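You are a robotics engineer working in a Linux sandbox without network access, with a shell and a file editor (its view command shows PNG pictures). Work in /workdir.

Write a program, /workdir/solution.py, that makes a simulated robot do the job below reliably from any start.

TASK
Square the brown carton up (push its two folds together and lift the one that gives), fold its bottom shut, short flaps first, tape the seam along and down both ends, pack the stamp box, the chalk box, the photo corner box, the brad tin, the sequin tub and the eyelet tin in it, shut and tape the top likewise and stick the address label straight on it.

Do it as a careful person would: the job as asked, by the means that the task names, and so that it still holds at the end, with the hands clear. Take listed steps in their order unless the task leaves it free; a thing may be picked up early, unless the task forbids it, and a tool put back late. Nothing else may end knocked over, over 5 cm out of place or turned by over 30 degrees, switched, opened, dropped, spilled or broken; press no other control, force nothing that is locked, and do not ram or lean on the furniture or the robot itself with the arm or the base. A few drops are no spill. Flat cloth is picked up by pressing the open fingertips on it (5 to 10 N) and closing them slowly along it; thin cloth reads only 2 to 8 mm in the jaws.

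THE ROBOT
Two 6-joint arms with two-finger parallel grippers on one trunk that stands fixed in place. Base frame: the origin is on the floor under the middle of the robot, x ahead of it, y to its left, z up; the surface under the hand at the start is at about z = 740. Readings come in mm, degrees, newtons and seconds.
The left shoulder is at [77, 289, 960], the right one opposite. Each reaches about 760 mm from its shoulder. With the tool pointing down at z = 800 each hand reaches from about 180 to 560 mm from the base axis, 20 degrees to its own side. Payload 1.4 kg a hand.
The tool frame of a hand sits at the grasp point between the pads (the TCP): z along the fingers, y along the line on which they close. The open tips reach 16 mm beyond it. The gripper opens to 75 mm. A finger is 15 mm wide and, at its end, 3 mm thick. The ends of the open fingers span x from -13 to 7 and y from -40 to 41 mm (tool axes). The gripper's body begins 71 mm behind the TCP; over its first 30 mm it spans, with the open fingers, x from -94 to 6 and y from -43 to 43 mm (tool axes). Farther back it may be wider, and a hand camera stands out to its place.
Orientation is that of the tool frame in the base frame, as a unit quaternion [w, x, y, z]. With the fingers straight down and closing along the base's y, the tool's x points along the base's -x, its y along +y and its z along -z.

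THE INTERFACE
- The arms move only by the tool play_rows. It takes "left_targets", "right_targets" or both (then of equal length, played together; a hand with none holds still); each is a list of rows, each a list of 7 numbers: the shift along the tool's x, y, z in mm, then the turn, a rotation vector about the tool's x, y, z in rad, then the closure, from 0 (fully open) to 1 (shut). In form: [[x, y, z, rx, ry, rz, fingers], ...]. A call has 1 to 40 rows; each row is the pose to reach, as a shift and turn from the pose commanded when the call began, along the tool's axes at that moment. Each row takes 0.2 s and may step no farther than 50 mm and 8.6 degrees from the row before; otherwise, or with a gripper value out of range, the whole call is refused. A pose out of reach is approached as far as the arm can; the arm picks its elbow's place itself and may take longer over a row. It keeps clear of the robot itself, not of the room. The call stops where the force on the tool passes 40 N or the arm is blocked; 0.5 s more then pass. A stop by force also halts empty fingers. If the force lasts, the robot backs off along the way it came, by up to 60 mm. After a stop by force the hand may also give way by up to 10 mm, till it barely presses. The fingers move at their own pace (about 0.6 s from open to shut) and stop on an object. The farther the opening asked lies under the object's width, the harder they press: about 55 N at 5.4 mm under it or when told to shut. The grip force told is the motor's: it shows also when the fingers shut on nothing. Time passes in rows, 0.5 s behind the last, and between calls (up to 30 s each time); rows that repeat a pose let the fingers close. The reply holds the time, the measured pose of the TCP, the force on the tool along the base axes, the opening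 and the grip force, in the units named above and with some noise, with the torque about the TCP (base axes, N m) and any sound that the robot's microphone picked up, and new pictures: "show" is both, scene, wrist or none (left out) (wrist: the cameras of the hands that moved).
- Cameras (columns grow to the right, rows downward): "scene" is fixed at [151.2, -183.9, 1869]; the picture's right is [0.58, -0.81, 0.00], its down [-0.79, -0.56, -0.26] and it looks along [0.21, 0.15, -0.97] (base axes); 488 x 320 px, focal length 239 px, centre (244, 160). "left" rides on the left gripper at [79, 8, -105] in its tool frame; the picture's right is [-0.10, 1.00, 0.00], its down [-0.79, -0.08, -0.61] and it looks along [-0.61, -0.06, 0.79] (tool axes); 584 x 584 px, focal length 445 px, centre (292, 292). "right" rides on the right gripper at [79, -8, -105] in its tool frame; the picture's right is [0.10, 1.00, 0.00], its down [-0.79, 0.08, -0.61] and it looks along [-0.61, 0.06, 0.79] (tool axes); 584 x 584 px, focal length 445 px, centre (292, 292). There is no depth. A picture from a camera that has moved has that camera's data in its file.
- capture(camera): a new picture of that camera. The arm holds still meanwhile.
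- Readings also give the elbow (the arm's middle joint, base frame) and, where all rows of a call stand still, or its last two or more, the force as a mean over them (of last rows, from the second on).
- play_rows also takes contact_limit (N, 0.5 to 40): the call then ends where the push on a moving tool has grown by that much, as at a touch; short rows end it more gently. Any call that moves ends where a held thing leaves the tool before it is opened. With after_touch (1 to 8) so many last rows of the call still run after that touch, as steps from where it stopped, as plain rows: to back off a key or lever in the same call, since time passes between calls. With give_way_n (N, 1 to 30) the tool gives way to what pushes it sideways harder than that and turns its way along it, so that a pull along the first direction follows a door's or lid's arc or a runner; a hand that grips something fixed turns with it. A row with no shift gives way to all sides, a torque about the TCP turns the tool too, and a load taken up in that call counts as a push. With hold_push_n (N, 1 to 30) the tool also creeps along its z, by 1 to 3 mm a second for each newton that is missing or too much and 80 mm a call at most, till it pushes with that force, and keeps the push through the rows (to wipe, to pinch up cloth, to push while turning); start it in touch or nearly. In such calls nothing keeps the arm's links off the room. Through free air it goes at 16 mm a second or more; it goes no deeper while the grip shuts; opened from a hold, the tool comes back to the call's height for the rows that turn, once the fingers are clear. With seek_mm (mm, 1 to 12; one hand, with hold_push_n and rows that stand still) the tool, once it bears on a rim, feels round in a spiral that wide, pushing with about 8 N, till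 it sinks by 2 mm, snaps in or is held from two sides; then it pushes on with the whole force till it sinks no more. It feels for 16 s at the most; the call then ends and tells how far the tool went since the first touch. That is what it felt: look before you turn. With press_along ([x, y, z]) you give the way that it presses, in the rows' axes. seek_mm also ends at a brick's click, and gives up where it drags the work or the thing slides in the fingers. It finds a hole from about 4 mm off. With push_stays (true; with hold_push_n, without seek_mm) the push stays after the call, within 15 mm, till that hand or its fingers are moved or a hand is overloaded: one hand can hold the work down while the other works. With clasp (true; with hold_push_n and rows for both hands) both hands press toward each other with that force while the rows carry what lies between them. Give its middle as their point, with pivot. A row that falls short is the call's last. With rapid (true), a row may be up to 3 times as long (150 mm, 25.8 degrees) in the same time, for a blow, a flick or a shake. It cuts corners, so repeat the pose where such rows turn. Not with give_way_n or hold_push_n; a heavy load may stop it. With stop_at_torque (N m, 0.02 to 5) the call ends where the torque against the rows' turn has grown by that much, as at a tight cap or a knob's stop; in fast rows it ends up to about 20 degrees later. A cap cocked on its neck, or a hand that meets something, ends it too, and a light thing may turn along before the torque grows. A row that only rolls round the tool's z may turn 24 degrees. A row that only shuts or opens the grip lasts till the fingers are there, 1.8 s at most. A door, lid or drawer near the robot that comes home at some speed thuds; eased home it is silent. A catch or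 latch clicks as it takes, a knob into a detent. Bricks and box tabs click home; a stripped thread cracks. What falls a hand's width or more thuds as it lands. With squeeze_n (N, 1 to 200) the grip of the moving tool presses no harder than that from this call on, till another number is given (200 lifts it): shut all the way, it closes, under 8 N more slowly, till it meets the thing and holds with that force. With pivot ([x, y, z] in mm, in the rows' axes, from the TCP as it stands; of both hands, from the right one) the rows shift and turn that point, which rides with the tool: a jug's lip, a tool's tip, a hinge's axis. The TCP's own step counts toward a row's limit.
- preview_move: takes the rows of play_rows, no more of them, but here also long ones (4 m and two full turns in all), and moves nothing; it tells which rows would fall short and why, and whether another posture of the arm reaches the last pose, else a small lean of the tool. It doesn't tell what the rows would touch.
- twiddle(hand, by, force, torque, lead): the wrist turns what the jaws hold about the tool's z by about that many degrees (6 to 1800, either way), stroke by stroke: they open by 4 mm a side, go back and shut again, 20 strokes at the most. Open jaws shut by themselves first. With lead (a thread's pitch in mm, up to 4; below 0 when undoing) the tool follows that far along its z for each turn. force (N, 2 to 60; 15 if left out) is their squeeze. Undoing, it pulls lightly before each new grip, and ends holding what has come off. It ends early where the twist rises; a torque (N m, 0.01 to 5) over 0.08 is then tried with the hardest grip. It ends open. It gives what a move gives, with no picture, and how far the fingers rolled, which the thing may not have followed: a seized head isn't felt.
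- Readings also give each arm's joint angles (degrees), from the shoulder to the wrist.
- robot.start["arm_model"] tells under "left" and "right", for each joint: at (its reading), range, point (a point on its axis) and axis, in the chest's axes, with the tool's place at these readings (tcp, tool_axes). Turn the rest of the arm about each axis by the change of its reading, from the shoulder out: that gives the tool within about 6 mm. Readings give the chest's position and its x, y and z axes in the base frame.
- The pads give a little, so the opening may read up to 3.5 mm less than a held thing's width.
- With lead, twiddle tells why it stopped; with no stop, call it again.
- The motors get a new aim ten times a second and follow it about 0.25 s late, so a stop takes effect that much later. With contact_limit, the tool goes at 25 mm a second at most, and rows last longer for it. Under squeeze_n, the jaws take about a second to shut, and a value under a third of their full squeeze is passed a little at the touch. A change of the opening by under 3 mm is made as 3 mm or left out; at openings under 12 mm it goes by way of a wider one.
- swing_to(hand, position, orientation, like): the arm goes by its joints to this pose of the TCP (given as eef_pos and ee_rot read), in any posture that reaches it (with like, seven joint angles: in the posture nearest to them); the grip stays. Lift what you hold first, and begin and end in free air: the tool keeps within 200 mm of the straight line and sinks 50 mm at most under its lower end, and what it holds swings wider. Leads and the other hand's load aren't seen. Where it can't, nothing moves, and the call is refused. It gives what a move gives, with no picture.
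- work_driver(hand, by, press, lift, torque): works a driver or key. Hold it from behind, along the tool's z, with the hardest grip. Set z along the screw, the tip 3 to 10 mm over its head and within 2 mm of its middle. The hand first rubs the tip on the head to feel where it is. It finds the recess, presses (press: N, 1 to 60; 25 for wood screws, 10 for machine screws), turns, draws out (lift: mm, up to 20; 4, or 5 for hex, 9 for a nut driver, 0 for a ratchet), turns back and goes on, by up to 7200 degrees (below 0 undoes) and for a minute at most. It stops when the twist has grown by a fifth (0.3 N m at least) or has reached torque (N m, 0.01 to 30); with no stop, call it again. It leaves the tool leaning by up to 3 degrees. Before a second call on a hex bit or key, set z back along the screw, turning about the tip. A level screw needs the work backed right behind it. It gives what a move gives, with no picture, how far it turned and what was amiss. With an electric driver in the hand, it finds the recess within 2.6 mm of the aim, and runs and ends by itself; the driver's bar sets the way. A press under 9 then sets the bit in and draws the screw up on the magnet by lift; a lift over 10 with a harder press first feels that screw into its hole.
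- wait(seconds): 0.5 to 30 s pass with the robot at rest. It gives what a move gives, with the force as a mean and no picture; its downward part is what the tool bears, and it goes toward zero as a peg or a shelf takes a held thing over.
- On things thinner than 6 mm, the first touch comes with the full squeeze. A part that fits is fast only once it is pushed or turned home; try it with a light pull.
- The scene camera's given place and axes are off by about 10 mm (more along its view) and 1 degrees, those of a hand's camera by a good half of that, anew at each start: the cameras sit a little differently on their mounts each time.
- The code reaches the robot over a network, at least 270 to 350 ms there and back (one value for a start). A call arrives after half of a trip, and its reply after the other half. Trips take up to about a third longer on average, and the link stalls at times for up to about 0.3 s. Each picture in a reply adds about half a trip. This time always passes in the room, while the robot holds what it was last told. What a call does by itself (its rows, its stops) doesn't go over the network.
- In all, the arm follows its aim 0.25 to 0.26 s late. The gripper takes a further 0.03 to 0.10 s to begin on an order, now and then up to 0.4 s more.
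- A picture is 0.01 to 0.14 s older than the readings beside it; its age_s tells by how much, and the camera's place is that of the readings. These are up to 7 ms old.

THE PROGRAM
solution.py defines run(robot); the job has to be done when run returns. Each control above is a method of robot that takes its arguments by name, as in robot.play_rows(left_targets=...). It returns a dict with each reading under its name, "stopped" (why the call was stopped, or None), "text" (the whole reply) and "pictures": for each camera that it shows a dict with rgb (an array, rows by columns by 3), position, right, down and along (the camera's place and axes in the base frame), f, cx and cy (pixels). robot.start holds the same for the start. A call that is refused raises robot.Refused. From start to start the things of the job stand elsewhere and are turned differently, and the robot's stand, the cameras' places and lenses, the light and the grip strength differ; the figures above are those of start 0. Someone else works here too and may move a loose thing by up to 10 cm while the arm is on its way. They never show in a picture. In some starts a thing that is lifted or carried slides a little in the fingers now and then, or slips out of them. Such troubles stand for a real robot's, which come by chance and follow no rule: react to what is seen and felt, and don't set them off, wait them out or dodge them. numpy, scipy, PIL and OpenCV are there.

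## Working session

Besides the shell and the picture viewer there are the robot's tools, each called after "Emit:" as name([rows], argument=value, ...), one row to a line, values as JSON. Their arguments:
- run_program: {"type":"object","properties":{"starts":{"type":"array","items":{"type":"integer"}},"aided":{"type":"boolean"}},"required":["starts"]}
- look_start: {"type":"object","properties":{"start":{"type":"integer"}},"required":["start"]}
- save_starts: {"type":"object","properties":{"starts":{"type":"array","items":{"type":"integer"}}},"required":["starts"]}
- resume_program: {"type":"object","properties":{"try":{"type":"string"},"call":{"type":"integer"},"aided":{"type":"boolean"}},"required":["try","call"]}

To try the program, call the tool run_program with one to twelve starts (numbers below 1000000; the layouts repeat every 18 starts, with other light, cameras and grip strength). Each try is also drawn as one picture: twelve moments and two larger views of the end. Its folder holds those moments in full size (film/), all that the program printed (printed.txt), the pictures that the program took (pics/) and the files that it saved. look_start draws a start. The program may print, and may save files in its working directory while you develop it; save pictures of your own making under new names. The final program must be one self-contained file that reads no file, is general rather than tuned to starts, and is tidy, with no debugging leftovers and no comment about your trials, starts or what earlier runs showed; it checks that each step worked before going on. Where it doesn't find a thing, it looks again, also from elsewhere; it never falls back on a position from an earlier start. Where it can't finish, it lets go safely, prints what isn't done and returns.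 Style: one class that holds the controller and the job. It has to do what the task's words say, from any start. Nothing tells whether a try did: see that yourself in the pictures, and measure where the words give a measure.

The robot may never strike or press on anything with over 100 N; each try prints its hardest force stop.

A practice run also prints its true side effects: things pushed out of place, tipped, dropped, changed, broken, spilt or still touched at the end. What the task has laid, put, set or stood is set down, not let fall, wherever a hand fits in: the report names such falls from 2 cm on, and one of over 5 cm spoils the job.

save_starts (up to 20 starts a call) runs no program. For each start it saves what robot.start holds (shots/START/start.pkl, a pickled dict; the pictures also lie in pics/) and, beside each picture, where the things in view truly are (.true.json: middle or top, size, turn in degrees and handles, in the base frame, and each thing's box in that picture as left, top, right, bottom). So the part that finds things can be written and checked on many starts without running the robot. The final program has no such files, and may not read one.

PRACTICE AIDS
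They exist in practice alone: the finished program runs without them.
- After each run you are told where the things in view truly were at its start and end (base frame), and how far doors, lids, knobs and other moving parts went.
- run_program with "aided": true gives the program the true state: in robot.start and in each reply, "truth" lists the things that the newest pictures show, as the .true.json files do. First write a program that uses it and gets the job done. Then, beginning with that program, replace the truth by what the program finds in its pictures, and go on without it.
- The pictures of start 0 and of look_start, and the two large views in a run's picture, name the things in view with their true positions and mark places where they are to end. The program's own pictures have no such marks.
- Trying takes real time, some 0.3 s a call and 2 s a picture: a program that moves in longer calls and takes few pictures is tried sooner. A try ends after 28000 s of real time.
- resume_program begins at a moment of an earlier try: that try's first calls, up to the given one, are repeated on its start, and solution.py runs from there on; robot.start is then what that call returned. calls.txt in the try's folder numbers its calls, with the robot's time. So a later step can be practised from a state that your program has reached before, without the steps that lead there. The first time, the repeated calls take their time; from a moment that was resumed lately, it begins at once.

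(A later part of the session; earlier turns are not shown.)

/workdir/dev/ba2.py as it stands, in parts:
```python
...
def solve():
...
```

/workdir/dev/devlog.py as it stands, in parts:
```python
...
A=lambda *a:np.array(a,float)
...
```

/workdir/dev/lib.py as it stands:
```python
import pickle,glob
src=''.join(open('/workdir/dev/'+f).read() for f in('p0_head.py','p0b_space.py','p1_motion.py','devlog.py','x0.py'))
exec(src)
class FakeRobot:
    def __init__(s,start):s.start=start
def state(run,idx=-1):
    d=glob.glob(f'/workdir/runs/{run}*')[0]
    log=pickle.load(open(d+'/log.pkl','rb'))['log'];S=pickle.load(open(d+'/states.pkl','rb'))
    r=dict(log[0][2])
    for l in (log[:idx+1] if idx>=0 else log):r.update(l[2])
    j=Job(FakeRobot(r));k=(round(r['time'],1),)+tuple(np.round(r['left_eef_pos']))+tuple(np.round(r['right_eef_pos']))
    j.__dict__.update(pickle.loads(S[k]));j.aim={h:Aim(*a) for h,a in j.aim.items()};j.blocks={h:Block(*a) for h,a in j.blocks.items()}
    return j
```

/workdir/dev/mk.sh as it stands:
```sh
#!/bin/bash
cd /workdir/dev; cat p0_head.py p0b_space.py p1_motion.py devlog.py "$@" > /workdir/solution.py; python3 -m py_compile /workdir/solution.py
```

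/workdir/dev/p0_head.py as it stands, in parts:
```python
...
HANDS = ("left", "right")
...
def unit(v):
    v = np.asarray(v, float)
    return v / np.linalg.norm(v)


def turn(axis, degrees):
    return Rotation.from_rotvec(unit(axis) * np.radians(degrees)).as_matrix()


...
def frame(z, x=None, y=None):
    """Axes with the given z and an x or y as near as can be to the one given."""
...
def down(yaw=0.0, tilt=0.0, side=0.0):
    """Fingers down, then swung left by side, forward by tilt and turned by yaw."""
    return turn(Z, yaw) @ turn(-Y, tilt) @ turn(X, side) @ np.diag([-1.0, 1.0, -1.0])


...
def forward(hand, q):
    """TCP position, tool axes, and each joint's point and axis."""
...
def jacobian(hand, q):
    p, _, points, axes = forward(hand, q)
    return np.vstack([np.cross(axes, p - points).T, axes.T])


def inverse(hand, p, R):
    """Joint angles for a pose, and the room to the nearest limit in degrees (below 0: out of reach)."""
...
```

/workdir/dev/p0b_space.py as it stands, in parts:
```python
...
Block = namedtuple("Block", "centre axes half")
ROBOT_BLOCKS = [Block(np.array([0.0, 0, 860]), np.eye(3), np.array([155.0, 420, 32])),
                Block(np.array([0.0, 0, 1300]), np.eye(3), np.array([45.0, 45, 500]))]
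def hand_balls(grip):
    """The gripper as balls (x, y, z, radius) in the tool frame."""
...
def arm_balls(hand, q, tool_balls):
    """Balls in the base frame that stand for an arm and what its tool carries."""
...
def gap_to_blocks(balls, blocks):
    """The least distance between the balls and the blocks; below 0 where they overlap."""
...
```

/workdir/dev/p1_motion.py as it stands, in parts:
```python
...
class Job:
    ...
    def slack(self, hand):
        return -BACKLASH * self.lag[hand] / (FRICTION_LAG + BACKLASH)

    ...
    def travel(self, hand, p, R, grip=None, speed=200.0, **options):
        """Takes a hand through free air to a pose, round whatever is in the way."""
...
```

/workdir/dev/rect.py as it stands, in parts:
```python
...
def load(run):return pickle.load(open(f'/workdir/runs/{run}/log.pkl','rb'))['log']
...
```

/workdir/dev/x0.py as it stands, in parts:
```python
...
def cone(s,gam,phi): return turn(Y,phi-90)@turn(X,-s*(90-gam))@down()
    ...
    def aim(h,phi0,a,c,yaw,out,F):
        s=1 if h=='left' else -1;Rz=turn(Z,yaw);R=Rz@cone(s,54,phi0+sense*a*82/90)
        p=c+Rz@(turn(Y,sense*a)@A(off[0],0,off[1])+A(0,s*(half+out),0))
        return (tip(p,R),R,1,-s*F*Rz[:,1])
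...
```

View /workdir/v/a.png

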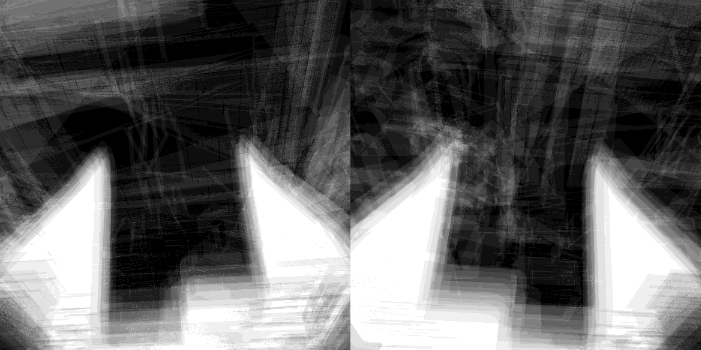

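```bash
cd /workdir/dev; cat > k5.py <<'EOF'
exec(open('/workdir/dev/lib.py').read())
rng=np.random.default_rng(1);h='right'
mask=np.load('mask_right.npy')>0.55
MP=A(79,-8,-105);MR=frame(A(-.609,.06,.791),x=A(.098,.995,0))
def cam(q,x):
    p,R=forward(h,q+np.radians(x[:6]))[:2];return p+R@(MP+x[6:9]),R@Rotation.from_rotvec(np.radians(x[9:12])).as_matrix()@MR
def proj(q,x,P):
    C,M=cam(q,x);L=(P-C)@M;return 292+445*L[:,:2]/L[:,2:],L[:,2]
def outline(cx):
    t=np.linspace(-1,1,12)[:,None];o=[];T=[]
    for a,b in((160,220),(131,190)):
        for s in(-1,1):o+=[A(cx+s*a,15,741)+t*b*Y,A(cx,15+s*b,741)+t*a*X];T+=[np.tile(Y,(12,1)),np.tile(X,(12,1))]
    return np.vstack(o),np.vstack(T)
def info(q,cx):
    P,T=outline(cx);x=np.zeros(12);uv,d=proj(q,x,P);ok=(d>50)&(uv>5).all(1)&(uv<578).all(1);i=np.clip(uv,0,583).astype(int);ok&=~mask[i[:,1],i[:,0]]
    if ok.sum()<25:return None
    P,T,uv=P[ok],T[ok],uv[ok];t=proj(q,x,P+T)[0]-uv;n=t[:,::-1]*[1,-1];n/=np.linalg.norm(n,axis=1)[:,None]
    J=[((proj(q,e*.01,P)[0]-uv)*n).sum(1)/.01 for e in np.eye(12)]
    J+=[((proj(q,x,P+d)[0]-uv)*n).sum(1) for d in(X,Y,np.cross(Z,P-A(cx,15,0))*np.pi/180)]
    J=np.array(J).T;S=np.eye(len(J))*1.5**2+J[:,:6]@J[:,:6].T*0.12**2
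    return J.T@np.linalg.solve(S,J)
cands=[]
while len(cands)<500:
    C=A(rng.uniform(170,480),rng.uniform(-400,150),rng.uniform(950,1200));a=unit(A(rng.uniform(330,480),rng.uniform(-120,80),741)-C)
    M=frame(a,y=turn(Z,rng.uniform(-70,140))@X);R=M@MR.T;p=C-R@MP;q,room=inverse(h,p,R)
    if room<10 or p[2]<905 or p[0]>470 or p[1]>120:continue
    b=arm_balls(h,q,hand_balls(0))
    if gap_to_blocks(b,ROBOT_BLOCKS)<40 or (b[:,0]+b[:,3]).max()>530 or (b[:,2]-b[:,3]).min()<880:continue
    I=[info(q,cx) for cx in(335,495)]
    if any(i is None for i in I):continue
    cands.append((q,p,R,I))
W=[inverse(h,p,R)[0] for p,R in((A(400,-250,760),down(0)),(A(550,-250,760),down(0,30)),(A(350,0,970),down(28,55)),(A(400,-60,860),cone(-1,54,30)),(A(400,-60,820),cone(-1,54,108)),(A(380,-20,770),down(-30)),(A(380,-20,770),down(140)),(A(480,140,940),down(70,55)))]
G=np.vstack([np.c_[jacobian(h,q)[:3]*np.pi/180,np.zeros((3,6)),-X,-Y,np.zeros(3)] for q in W])
prior=np.diag(1/A(*[1.2]*6,6,6,6,.7,.7,.7,100,100,10)**2)
def err(S):return np.mean([np.sqrt(np.trace(G@np.linalg.solve(prior+sum(cands[k][3][i] for k in S),G.T))/len(W)) for i in(0,1)])
S=[]
for n in range(10):
    S.append(min(set(range(len(cands)))-set(S),key=lambda k:err(S+[k])));print(n+1,round(err(S),2),np.degrees(cands[S[-1]][0]).round(),cands[S[-1]][1].round())
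EOF
python3 k5.py
```

```text
1 11.75 [ 32.  15.  13.  35.  -7. -94.] [ 468. -117.  945.]
2 5.97 [-4.  3. 45. 51. 62. 22.] [ 249. -157.  951.]
3 4.38 [ 53.  22.  -8.  66.  12. 108.] [258.  82. 983.]
4 4.16 [ 72.  30.  -2.  77. -47.  -5.] [272. -47. 962.]
5 4.03 [  9.  21.   1.  69.  19. -86.] [ 411. -230.  927.]
6 3.96 [ 32. -68.  41.  64. -18. -93.] [ 230. -303. 1093.]
7 3.91 [ 2. -3. 48. 29. 52. 54.] [ 290. -138.  942.]
8 3.87 [ 50.  29.  -3.  74. -29.  12.] [ 317. -106.  923.]
9 3.85 [ 54.  21. -13.  75.  -3.  95.] [267.  45. 989.]
10 3.83 [  8.   2.  27.  60.  22. -64.] [ 309. -237.  914.]
```

```bash
cd /workdir/dev; cat > e30.py <<'EOF'
SURVEY=[(9,21,1,69,19,-86),(32,15,13,35,-7,-94),(32,-68,41,64,-18,-93),(-4,3,45,51,62,22),(53,22,-8,66,12,108),(72,30,-2,77,-47,-5)]
def experiment(j):
    j.blocks['low']=Block(A(500,0,800),np.eye(3),A(400,900,60))
    j.blocks['far']=Block(A(750,0,900),np.eye(3),A(200,900,150))
    j.extra=[]
    def look(h,p,R):
        j.travel(h,p,R,0,rest=3,show='wrist');j.extra.append((h,j.robot.n,j.slack(h)))
    def side(h,i):
        k=1 if h=='left' else -1
        return (A(230,k*350,1000),down(0,-15)) if i else (A(380,k*330,980),down(0,0))
    first,second=sorted(HANDS,key=lambda h:-abs(j.aim[h].p[1]))
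    j.travel(first,*side(first,1),0)
    for h in(second,first):
        for q in SURVEY:look(h,*forward(h,np.radians(q)*([-1,1,1,1,-1,-1] if h=='left' else 1))[:2])
        look(h,*side(h,0));look(h,*side(h,1))
    j.robot.capture(camera='scene')
EOF
./mk.sh e30.py; python3 -c "
exec(open('lib.py').read())
for p,R in((A(230,350,1000),down(0,-15)),(A(380,330,980),down(0,0))):print(inverse('left',p,R)[1])"
```

```text
-2.2692491922808213
8.725955255678127
```

Emit:
run_program(starts=[19,22,23,30], aided=true)

```text
start 19: the program ran to its end; ended at 0 s after 0 calls; force stops 0; side effects: none; picture: runs/078_start19/film.png
truly, at the start (base frame, mm): brown carton middle [325.0, 70.0, 743.0], turned -90.0 degrees; stamp box middle [219.0, -313.0, 755.0], turned 95.0 degrees; brown carton inside top [280.0, 70.0, 825.0], turned -90.0 degrees; chalk box middle [358.0, -280.0, 751.0], turned -110.0 degrees; photo corner box middle [498.0, -302.0, 757.0], turned 98.0 degrees; brad tin middle [348.0, -384.0, 752.0], turned -78.0 degrees; sequin tub middle [362.0, -471.0, 759.0], turned 23.0 degrees; eyelet tin middle [542.0, 438.0, 755.0], turned 54.0 degrees; address label middle [445.0, -408.0, 815.0], turned -90.0 degrees; brown carton left bottom flap middle [238.0, 100.0, 750.0], turned to 0.0 degrees (shut 90.0, open 0.0); brown carton front bottom flap middle [234.0, 70.0, 743.0], turned to 0.0 degrees (shut 90.0, open 0.0); brown carton left wall middle [325.0, 100.0, 750.0], turned to 2.0 degrees (shut 90.0, open 0.0); brown carton right wall middle [325.0, -120.0, 746.0], turned to 2.0 degrees (shut 90.0, open 0.0); brown carton back bottom flap middle [234.0, -90.0, 753.0], turned to 0.0 degrees (shut 90.0, open 0.0); brown carton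 back wall middle [325.0, -90.0, 753.0], turned to 178.0 degrees (shut 90.0, open 0.0); brown carton left top flap middle [412.0, 100.0, 750.0], turned to 0.0 degrees (shut 90.0, open 0.0)
truly, at the end (base frame, mm): brown carton middle [325.0, 70.0, 743.0], turned -90.0 degrees; stamp box middle [219.0, -313.0, 755.0], turned 95.0 degrees; brown carton inside top [280.0, 70.0, 825.0], turned -90.0 degrees; chalk box middle [358.0, -280.0, 751.0], turned -110.0 degrees; photo corner box middle [498.0, -302.0, 757.0], turned 98.0 degrees; brad tin middle [348.0, -384.0, 752.0], turned -78.0 degrees; sequin tub middle [362.0, -471.0, 759.0], turned 23.0 degrees; eyelet tin middle [542.0, 438.0, 755.0], turned 54.0 degrees; address label middle [445.0, -408.0, 815.0], turned -90.0 degrees; brown carton left bottom flap middle [238.0, 100.0, 750.0], turned to 0.0 degrees (shut 90.0, open 0.0); brown carton front bottom flap middle [234.0, 70.0, 743.0], turned to 0.0 degrees (shut 90.0, open 0.0); brown carton left wall middle [325.0, 100.0, 750.0], turned to 2.0 degrees (shut 90.0, open 0.0); brown carton right wall middle [325.0, -120.0, 746.0], turned to 2.0 degrees (shut 90.0, open 0.0); brown carton back bottom flap middle [234.0, -90.0, 753.0], turned to 0.0 degrees (shut 90.0, open 0.0); brown carton back wall middle [325.0, -90.0, 753.0], turned to 178.0 degrees (shut 90.0, open 0.0); brown carton left top flap middle [412.0, 100.0, 750.0], turned to 0.0 degrees (shut 90.0, open 0.0)
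truly, parts that move: brown carton left bottom flap turns from 90 (shut) to 0 (open) degrees: 0 at the start, 0 to 0 on the way, 0 at the end; brown carton front bottom flap turns from 90 (shut) to 0 (open) degrees: 0 at the start, 0 to 0 on the way, 0 at the end; brown carton left wall turns from 90 (shut) to 0 (open) degrees: 2 at the start, 2 to 2 on the way, 2 at the end; brown carton right wall turns from 90 (shut) to 0 (open) degrees: 2 at the start, 2 to 2 on the way, 2 at the end; brown carton back bottom flap turns from 90 (shut) to 0 (open) degrees: 0 at the start, 0 to 0 on the way, 0 at the end; brown carton back wall turns from 90 (shut) to 0 (open) degrees: 178 at the start, 178 to 178 on the way, 178 at the end; brown carton left top flap turns from 90 (shut) to 0 (open) degrees: 0 at the start, 0 to 0 on the way, 0 at the end
Traceback (most recent call last):
  File "solution.py", line 469, in run
  File "solution.py", line 495, in experiment
  File "solution.py", line 411, in travel
<run_path>.Trouble: the right hand cannot reach [ 230. -350. 1000.]

start 22: the program ran to its end; ended at 0 s after 0 calls; force stops 0; side effects: none; picture: runs/078_start22/film.png
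truly, at the start (base frame, mm): brown carton middle [431.0, 120.0, 743.0], turned -91.0 degrees; stamp box middle [368.0, -372.0, 755.0], turned -114.0 degrees; brown carton inside top [386.0, 121.0, 825.0], turned -91.0 degrees; chalk box middle [536.0, -197.0, 751.0], turned -91.0 degrees; photo corner box middle [649.0, 14.0, 758.0], turned -108.0 degrees; brad tin middle [497.0, -379.0, 752.0], turned -57.0 degrees; sequin tub middle [464.0, -174.0, 759.0], turned 63.0 degrees; eyelet tin middle [569.0, 547.0, 755.0], turned 162.0 degrees; address label middle [600.0, -330.0, 815.0], turned -92.0 degrees; brown carton left bottom flap middle [344.0, 153.0, 750.0], turned to 0.0 degrees (shut 90.0, open 0.0); brown carton front bottom flap middle [339.0, 123.0, 743.0], turned to 0.0 degrees (shut 90.0, open 0.0); brown carton right bottom flap middle [339.0, -67.0, 746.0], turned to -0.0 degrees (shut 90.0, open 0.0); brown carton back bottom flap middle [335.0, -37.0, 753.0], turned to 0.0 degrees (shut 90.0, open 0.0); brown carton left wall middle [431.0, 150.0, 750.0], turned to 2.0 degrees (shut 90.0, open 0.0); brown carton back wall middle [427.0, -40.0, 753.0], turned to 178.0 degrees (shut 90.0, open 0.0); brown carton left top flap middle [519.0, 148.0, 750.0], turned to 0.0 degrees (shut 90.0, open 0.0)
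truly, at the end (base frame, mm): brown carton middle [431.0, 120.0, 743.0], turned -91.0 degrees; stamp box middle [368.0, -372.0, 755.0], turned -114.0 degrees; brown carton inside top [386.0, 121.0, 825.0], turned -91.0 degrees; chalk box middle [536.0, -197.0, 751.0], turned -91.0 degrees; photo corner box middle [649.0, 14.0, 758.0], turned -108.0 degrees; brad tin middle [497.0, -379.0, 752.0], turned -57.0 degrees; sequin tub middle [464.0, -174.0, 759.0], turned 63.0 degrees; eyelet tin middle [569.0, 547.0, 755.0], turned 162.0 degrees; address label middle [600.0, -330.0, 815.0], turned -92.0 degrees; brown carton left bottom flap middle [344.0, 153.0, 750.0], turned to 0.0 degrees (shut 90.0, open 0.0); brown carton front bottom flap middle [339.0, 123.0, 743.0], turned to 0.0 degrees (shut 90.0, open 0.0); brown carton right bottom flap middle [339.0, -67.0, 746.0], turned to -0.0 degrees (shut 90.0, open 0.0); brown carton back bottom flap middle [335.0, -37.0, 753.0], turned to 0.0 degrees (shut 90.0, open 0.0); brown carton left wall middle [431.0, 150.0, 750.0], turned to 2.0 degrees (shut 90.0, open 0.0); brown carton back wall middle [427.0, -40.0, 753.0], turned to 178.0 degrees (shut 90.0, open 0.0); brown carton left top flap middle [519.0, 148.0, 750.0], turned to 0.0 degrees (shut 90.0, open 0.0)
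truly, parts that move: brown carton left bottom flap turns from 90 (shut) to 0 (open) degrees: 0 at the start, 0 to 0 on the way, 0 at the end; brown carton front bottom flap turns from 90 (shut) to 0 (open) degrees: 0 at the start, 0 to 0 on the way, 0 at the end; brown carton right bottom flap turns from 90 (shut) to 0 (open) degrees: -0 at the start, -0 to -0 on the way, -0 at the end; brown carton back bottom flap turns from 90 (shut) to 0 (open) degrees: 0 at the start, 0 to 0 on the way, 0 at the end; brown carton left wall turns from 90 (shut) to 0 (open) degrees: 2 at the start, 2 to 2 on the way, 2 at the end; brown carton back wall turns from 90 (shut) to 0 (open) degrees: 178 at the start, 178 to 178 on the way, 178 at the end; brown carton left top flap turns from 90 (shut) to 0 (open) degrees: 0 at the start, 0 to 0 on the way, 0 at the end
Traceback (most recent call last):
  File "solution.py", line 469, in run
  File "solution.py", line 495, in experiment
  File "solution.py", line 411, in travel
<run_path>.Trouble: the right hand cannot reach [ 230. -350. 1000.]

start 23: the program ran to its end; ended at 0 s after 0 calls; force stops 0; side effects: none; picture: runs/078_start23/film.png
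truly, at the start (base frame, mm): brown carton middle [386.0, 22.0, 743.0], turned -101.0 degrees; stamp box middle [375.0, -326.0, 755.0], turned 76.0 degrees; brown carton inside top [342.0, 30.0, 825.0], turned -101.0 degrees; chalk box middle [336.0, -433.0, 751.0], turned -77.0 degrees; photo corner box middle [589.0, 1.0, 758.0], turned -76.0 degrees; brad tin middle [458.0, -380.0, 752.0], turned -150.0 degrees; sequin tub middle [598.0, -255.0, 760.0], turned 132.0 degrees; eyelet tin middle [671.0, 257.0, 755.0], turned 134.0 degrees; address label middle [618.0, -450.0, 815.0], turned -94.0 degrees; brown carton left bottom flap middle [306.0, 68.0, 750.0], turned to 0.0 degrees (shut 90.0, open 0.0); brown carton front bottom flap middle [296.0, 39.0, 743.0], turned to 0.0 degrees (shut 90.0, open 0.0); brown carton left wall middle [391.0, 51.0, 750.0], turned to 2.0 degrees (shut 90.0, open 0.0); brown carton back bottom flap middle [265.0, -118.0, 753.0], turned to 0.0 degrees (shut 90.0, open 0.0); brown carton left top flap middle [477.0, 34.0, 750.0], turned to 0.0 degrees (shut 90.0, open 0.0); red tape gun middle [421.0, 232.0, 769.0], turned 1.0 degrees; brown carton back wall middle [355.0, -135.0, 753.0], turned to 178.0 degrees (shut 90.0, open 0.0)
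truly, at the end (base frame, mm): brown carton middle [386.0, 22.0, 743.0], turned -101.0 degrees; stamp box middle [375.0, -326.0, 755.0], turned 76.0 degrees; brown carton inside top [342.0, 30.0, 825.0], turned -101.0 degrees; chalk box middle [336.0, -433.0, 751.0], turned -77.0 degrees; photo corner box middle [589.0, 1.0, 758.0], turned -76.0 degrees; brad tin middle [458.0, -380.0, 752.0], turned -150.0 degrees; sequin tub middle [598.0, -255.0, 760.0], turned 132.0 degrees; eyelet tin middle [671.0, 257.0, 755.0], turned 134.0 degrees; address label middle [618.0, -450.0, 815.0], turned -94.0 degrees; brown carton left bottom flap middle [306.0, 68.0, 750.0], turned to 0.0 degrees (shut 90.0, open 0.0); brown carton front bottom flap middle [296.0, 39.0, 743.0], turned to 0.0 degrees (shut 90.0, open 0.0); brown carton left wall middle [391.0, 51.0, 750.0], turned to 2.0 degrees (shut 90.0, open 0.0); brown carton back bottom flap middle [265.0, -118.0, 753.0], turned to 0.0 degrees (shut 90.0, open 0.0); brown carton left top flap middle [477.0, 34.0, 750.0], turned to 0.0 degrees (shut 90.0, open 0.0); red tape gun middle [421.0, 232.0, 769.0], turned 1.0 degrees; brown carton back wall middle [355.0, -135.0, 753.0], turned to 178.0 degrees (shut 90.0, open 0.0)
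truly, parts that move: brown carton left bottom flap turns from 90 (shut) to 0 (open) degrees: 0 at the start, 0 to 0 on the way, 0 at the end; brown carton front bottom flap turns from 90 (shut) to 0 (open) degrees: 0 at the start, 0 to 0 on the way, 0 at the end; brown carton left wall turns from 90 (shut) to 0 (open) degrees: 2 at the start, 2 to 2 on the way, 2 at the end; brown carton back bottom flap turns from 90 (shut) to 0 (open) degrees: 0 at the start, 0 to 0 on the way, 0 at the end; brown carton left top flap turns from 90 (shut) to 0 (open) degrees: 0 at the start, 0 to 0 on the way, 0 at the end; brown carton back wall turns from 90 (shut) to 0 (open) degrees: 178 at the start, 178 to 178 on the way, 178 at the end
Traceback (most recent call last):
  File "solution.py", line 469, in run
  File "solution.py", line 495, in experiment
  File "solution.py", line 411, in travel
<run_path>.Trouble: the right hand cannot reach [ 230. -350. 1000.]

start 30: the program ran to its end; ended at 0 s after 0 calls; force stops 0; side effects: none; picture: runs/078_start30/film.png
truly, at the start (base frame, mm): brown carton middle [531.0, 85.0, 743.0], turned -117.0 degrees; stamp box middle [353.0, -275.0, 755.0], turned 127.0 degrees; brown carton inside top [491.0, 105.0, 825.0], turned -117.0 degrees; chalk box middle [351.0, -366.0, 751.0], turned -7.0 degrees; photo corner box middle [447.0, -244.0, 757.0], turned -142.0 degrees; brad tin middle [480.0, -356.0, 752.0], turned -13.0 degrees; sequin tub middle [553.0, -240.0, 759.0], turned 161.0 degrees; eyelet tin middle [670.0, 567.0, 755.0], turned 40.0 degrees; address label middle [653.0, -304.0, 815.0], turned -78.0 degrees; brown carton back bottom flap middle [378.0, -17.0, 753.0], turned to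 0.0 degrees (shut 90.0, open 0.0); brown carton right wall middle [446.0, -85.0, 746.0], turned to 2.0 degrees (shut 90.0, open 0.0); brown carton right bottom flap middle [368.0, -46.0, 746.0], turned to -0.0 degrees (shut 90.0, open 0.0); brown carton back wall middle [460.0, -58.0, 753.0], turned to 178.0 degrees (shut 90.0, open 0.0); brown carton front bottom flap middle [450.0, 126.0, 743.0], turned to 0.0 degrees (shut 90.0, open 0.0); brown carton left bottom flap middle [467.0, 151.0, 750.0], turned to 0.0 degrees (shut 90.0, open 0.0); brown carton right top flap middle [525.0, -124.0, 746.0], turned to -0.0 degrees (shut 90.0, open 0.0)
truly, at the end (base frame, mm): brown carton middle [531.0, 85.0, 743.0], turned -117.0 degrees; stamp box middle [353.0, -275.0, 755.0], turned 127.0 degrees; brown carton inside top [491.0, 105.0, 825.0], turned -117.0 degrees; chalk box middle [351.0, -366.0, 751.0], turned -7.0 degrees; photo corner box middle [447.0, -244.0, 757.0], turned -142.0 degrees; brad tin middle [480.0, -356.0, 752.0], turned -13.0 degrees; sequin tub middle [553.0, -240.0, 759.0], turned 161.0 degrees; eyelet tin middle [670.0, 567.0, 755.0], turned 40.0 degrees; address label middle [653.0, -304.0, 815.0], turned -78.0 degrees; brown carton back bottom flap middle [378.0, -17.0, 753.0], turned to 0.0 degrees (shut 90.0, open 0.0); brown carton right wall middle [446.0, -85.0, 746.0], turned to 2.0 degrees (shut 90.0, open 0.0); brown carton right bottom flap middle [368.0, -46.0, 746.0], turned to -0.0 degrees (shut 90.0, open 0.0); brown carton back wall middle [460.0, -58.0, 753.0], turned to 178.0 degrees (shut 90.0, open 0.0); brown carton front bottom flap middle [450.0, 126.0, 743.0], turned to 0.0 degrees (shut 90.0, open 0.0); brown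 carton left bottom flap middle [467.0, 151.0, 750.0], turned to 0.0 degrees (shut 90.0, open 0.0); brown carton right top flap middle [525.0, -124.0, 746.0], turned to -0.0 degrees (shut 90.0, open 0.0)
truly, parts that move: brown carton back bottom flap turns from 90 (shut) to 0 (open) degrees: 0 at the start, 0 to 0 on the way, 0 at the end; brown carton right wall turns from 90 (shut) to 0 (open) degrees: 2 at the start, 2 to 2 on the way, 2 at the end; brown carton right bottom flap turns from 90 (shut) to 0 (open) degrees: -0 at the start, -0 to -0 on the way, -0 at the end; brown carton back wall turns from 90 (shut) to 0 (open) degrees: 178 at the start, 178 to 178 on the way, 178 at the end; brown carton front bottom flap turns from 90 (shut) to 0 (open) degrees: 0 at the start, 0 to 0 on the way, 0 at the end; brown carton left bottom flap turns from 90 (shut) to 0 (open) degrees: 0 at the start, 0 to 0 on the way, 0 at the end; brown carton right top flap turns from 90 (shut) to 0 (open) degrees: -0 at the start, -0 to -0 on the way, -0 at the end
Traceback (most recent call last):
  File "solution.py", line 469, in run
  File "solution.py", line 495, in experiment
  File "solution.py", line 411, in travel
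<run_path>.Trouble: the right hand cannot reach [ 230. -350. 1000.]
```

```bash
cd /workdir/dev; ls -la; cat mk.sh; wc -l *.py
```

```text
total 129464
drwxr-xr-x 2 agent agent     4096 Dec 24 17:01 .
drwxr-xr-x 9 agent agent     4096 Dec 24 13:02 ..
-rw-r--r-- 1 agent agent    60256 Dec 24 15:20 allT.pkl
-rw-r--r-- 1 agent agent     1154 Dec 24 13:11 an1.py
-rw-r--r-- 1 agent agent     1085 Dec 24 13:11 an2.py
-rw-r--r-- 1 agent agent     1032 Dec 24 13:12 an3.py
-rw-r--r-- 1 agent agent     1678 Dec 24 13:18 an4.py
-rw-r--r-- 1 agent agent      823 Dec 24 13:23 an5.py
-rw-r--r-- 1 agent agent      988 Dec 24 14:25 an6.py
-rw-r--r-- 1 agent agent      852 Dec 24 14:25 an7.py
-rw-r--r-- 1 agent agent     2502 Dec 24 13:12 ba1.py
-rw-r--r-- 1 agent agent 42005813 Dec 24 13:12 ba10.pkl
-rw-r--r-- 1 agent agent     3802 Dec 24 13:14 ba2.py
-rw-r--r-- 1 agent agent 42042599 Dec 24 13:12 ba28.pkl
-rw-r--r-- 1 agent agent     1560 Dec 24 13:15 ba3.py
-rw-r--r-- 1 agent agent 42008247 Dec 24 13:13 ba46.pkl
-rw-r--r-- 1 agent agent     2802 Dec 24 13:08 bot0.py
-rw-r--r-- 1 agent agent     3484 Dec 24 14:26 devlog.py
-rw-r--r-- 1 agent agent      859 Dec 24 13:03 e1.py
-rw-r--r-- 1 agent agent      665 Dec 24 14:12 e10.py
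-rw-r--r-- 1 agent agent      115 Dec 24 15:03 e11.py
-rw-r--r-- 1 agent agent     1062 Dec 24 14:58 e12.py
-rw-r--r-- 1 agent agent      960 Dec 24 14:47 e13.py
-rw-r--r-- 1 agent agent      453 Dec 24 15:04 e14.py
-rw-r--r-- 1 agent agent     1148 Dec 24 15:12 e15.py
-rw-r--r-- 1 agent agent      387 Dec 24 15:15 e16.py
-rw-r--r-- 1 agent agent     1195 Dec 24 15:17 e17.py
-rw-r--r-- 1 agent agent      822 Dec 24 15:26 e18.py
-rw-r--r-- 1 agent agent      734 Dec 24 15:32 e19.py
-rw-r--r-- 1 agent agent     1248 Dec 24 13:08 e2.py
-rw-r--r-- 1 agent agent     1088 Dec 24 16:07 e20.py
-rw-r--r-- 1 agent agent     1383 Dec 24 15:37 e21.py
-rw-r--r-- 1 agent agent      738 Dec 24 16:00 e22.py
-rw-r--r-- 1 agent agent      496 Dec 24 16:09 e23.py
-rw-r--r-- 1 agent agent      730 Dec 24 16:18 e24.py
-rw-r--r-- 1 agent agent      565 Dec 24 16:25 e25.py
-rw-r--r-- 1 agent agent     1386 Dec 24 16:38 e26.py
-rw-r--r-- 1 agent agent      598 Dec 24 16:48 e27.py
-rw-r--r-- 1 agent agent      699 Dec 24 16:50 e28.py
-rw-r--r-- 1 agent agent      272 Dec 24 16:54 e29.py
-rw-r--r-- 1 agent agent     1001 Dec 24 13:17 e3.py
-rw-r--r-- 1 agent agent      854 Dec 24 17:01 e30.py
-rw-r--r-- 1 agent agent     1563 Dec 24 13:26 e4.py
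-rw-r--r-- 1 agent agent     1956 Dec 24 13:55 e5.py
-rw-r--r-- 1 agent agent     2246 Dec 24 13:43 e6.py
-rw-r--r-- 1 agent agent     1419 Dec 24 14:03 e7.py
-rw-r--r-- 1 agent agent     3153 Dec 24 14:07 e8.py
-rw-r--r-- 1 agent agent     1833 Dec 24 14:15 e9.py
-rw-r--r-- 1 agent agent      595 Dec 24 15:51 film.py
-rw-r--r-- 1 agent agent     1150 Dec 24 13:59 k1.py
-rw-r--r-- 1 agent agent      725 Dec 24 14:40 k2.py
-rw-r--r-- 1 agent agent     1511 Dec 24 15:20 k3.py
-rw-r--r-- 1 agent agent     1074 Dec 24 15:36 k4.py
-rw-r--r-- 1 agent agent     2510 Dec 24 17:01 k5.py
-rw-r--r-- 1 agent agent     2553 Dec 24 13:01 kin.py
-rw-r--r-- 1 agent agent      715 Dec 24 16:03 lib.py
-rw-r--r-- 1 agent agent     3492 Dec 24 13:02 lib0.py
-rw-r--r-- 1 agent agent  2728576 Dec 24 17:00 mask_left.npy
-rw-r--r-- 1 agent agent  2728576 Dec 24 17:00 mask_right.npy
-rwxr-xr-x 1 agent agent      152 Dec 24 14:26 mk.sh
-rw-r--r-- 1 agent agent      755 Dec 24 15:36 ov.py
-rw-r--r-- 1 agent agent     3975 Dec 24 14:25 p0_head.py
-rw-r--r-- 1 agent agent     4344 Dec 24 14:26 p0b_space.py
-rw-r--r-- 1 agent agent    11134 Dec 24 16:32 p1_motion.py
-rw-r--r-- 1 agent agent     1372 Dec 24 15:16 rect.py
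-rw-r--r-- 1 agent agent      616 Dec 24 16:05 sc.py
-rw-r--r-- 1 agent agent     1085 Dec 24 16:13 t1.py
-rw-r--r-- 1 agent agent      747 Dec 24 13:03 tile.py
-rw-r--r-- 1 agent agent   233385 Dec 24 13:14 true10.pkl
-rw-r--r-- 1 agent agent   209971 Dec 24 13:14 true28.pkl
-rw-r--r-- 1 agent agent   240346 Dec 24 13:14 true46.pkl
-rw-r--r-- 1 agent agent    12825 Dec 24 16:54 x0.py
#!/bin/bash
cd /workdir/dev; cat p0_head.py p0b_space.py p1_motion.py devlog.py "$@" > /workdir/solution.py; python3 -m py_compile /workdir/solution.py
    24 an1.py
    22 an2.py
    18 an3.py
    22 an4.py
    11 an5.py
    17 an6.py
    14 an7.py
    45 ba1.py
    51 ba2.py
    24 ba3.py
    54 bot0.py
    67 devlog.py
    13 e1.py
    11 e10.py
     4 e11.py
    18 e12.py
    17 e13.py
     9 e14.py
    21 e15.py
     8 e16.py
    17 e17.py
    15 e18.py
    15 e19.py
    27 e2.py
    16 e20.py
    23 e21.py
    12 e22.py
    11 e23.py
    13 e24.py
    13 e25.py
    21 e26.py
     9 e27.py
    14 e28.py
     6 e29.py
    15 e3.py
    16 e30.py
    22 e4.py
    30 e5.py
    30 e6.py
    22 e7.py
    44 e8.py
    27 e9.py
     9 film.py
    26 k1.py
    12 k2.py
    28 k3.py
    20 k4.py
    38 k5.py
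    51 kin.py
    13 lib.py
    69 lib0.py
    10 ov.py
   111 p0_head.py
    91 p0b_space.py
   214 p1_motion.py
    23 rect.py
    10 sc.py
    17 t1.py
    12 tile.py
   214 x0.py
  1856 total
```

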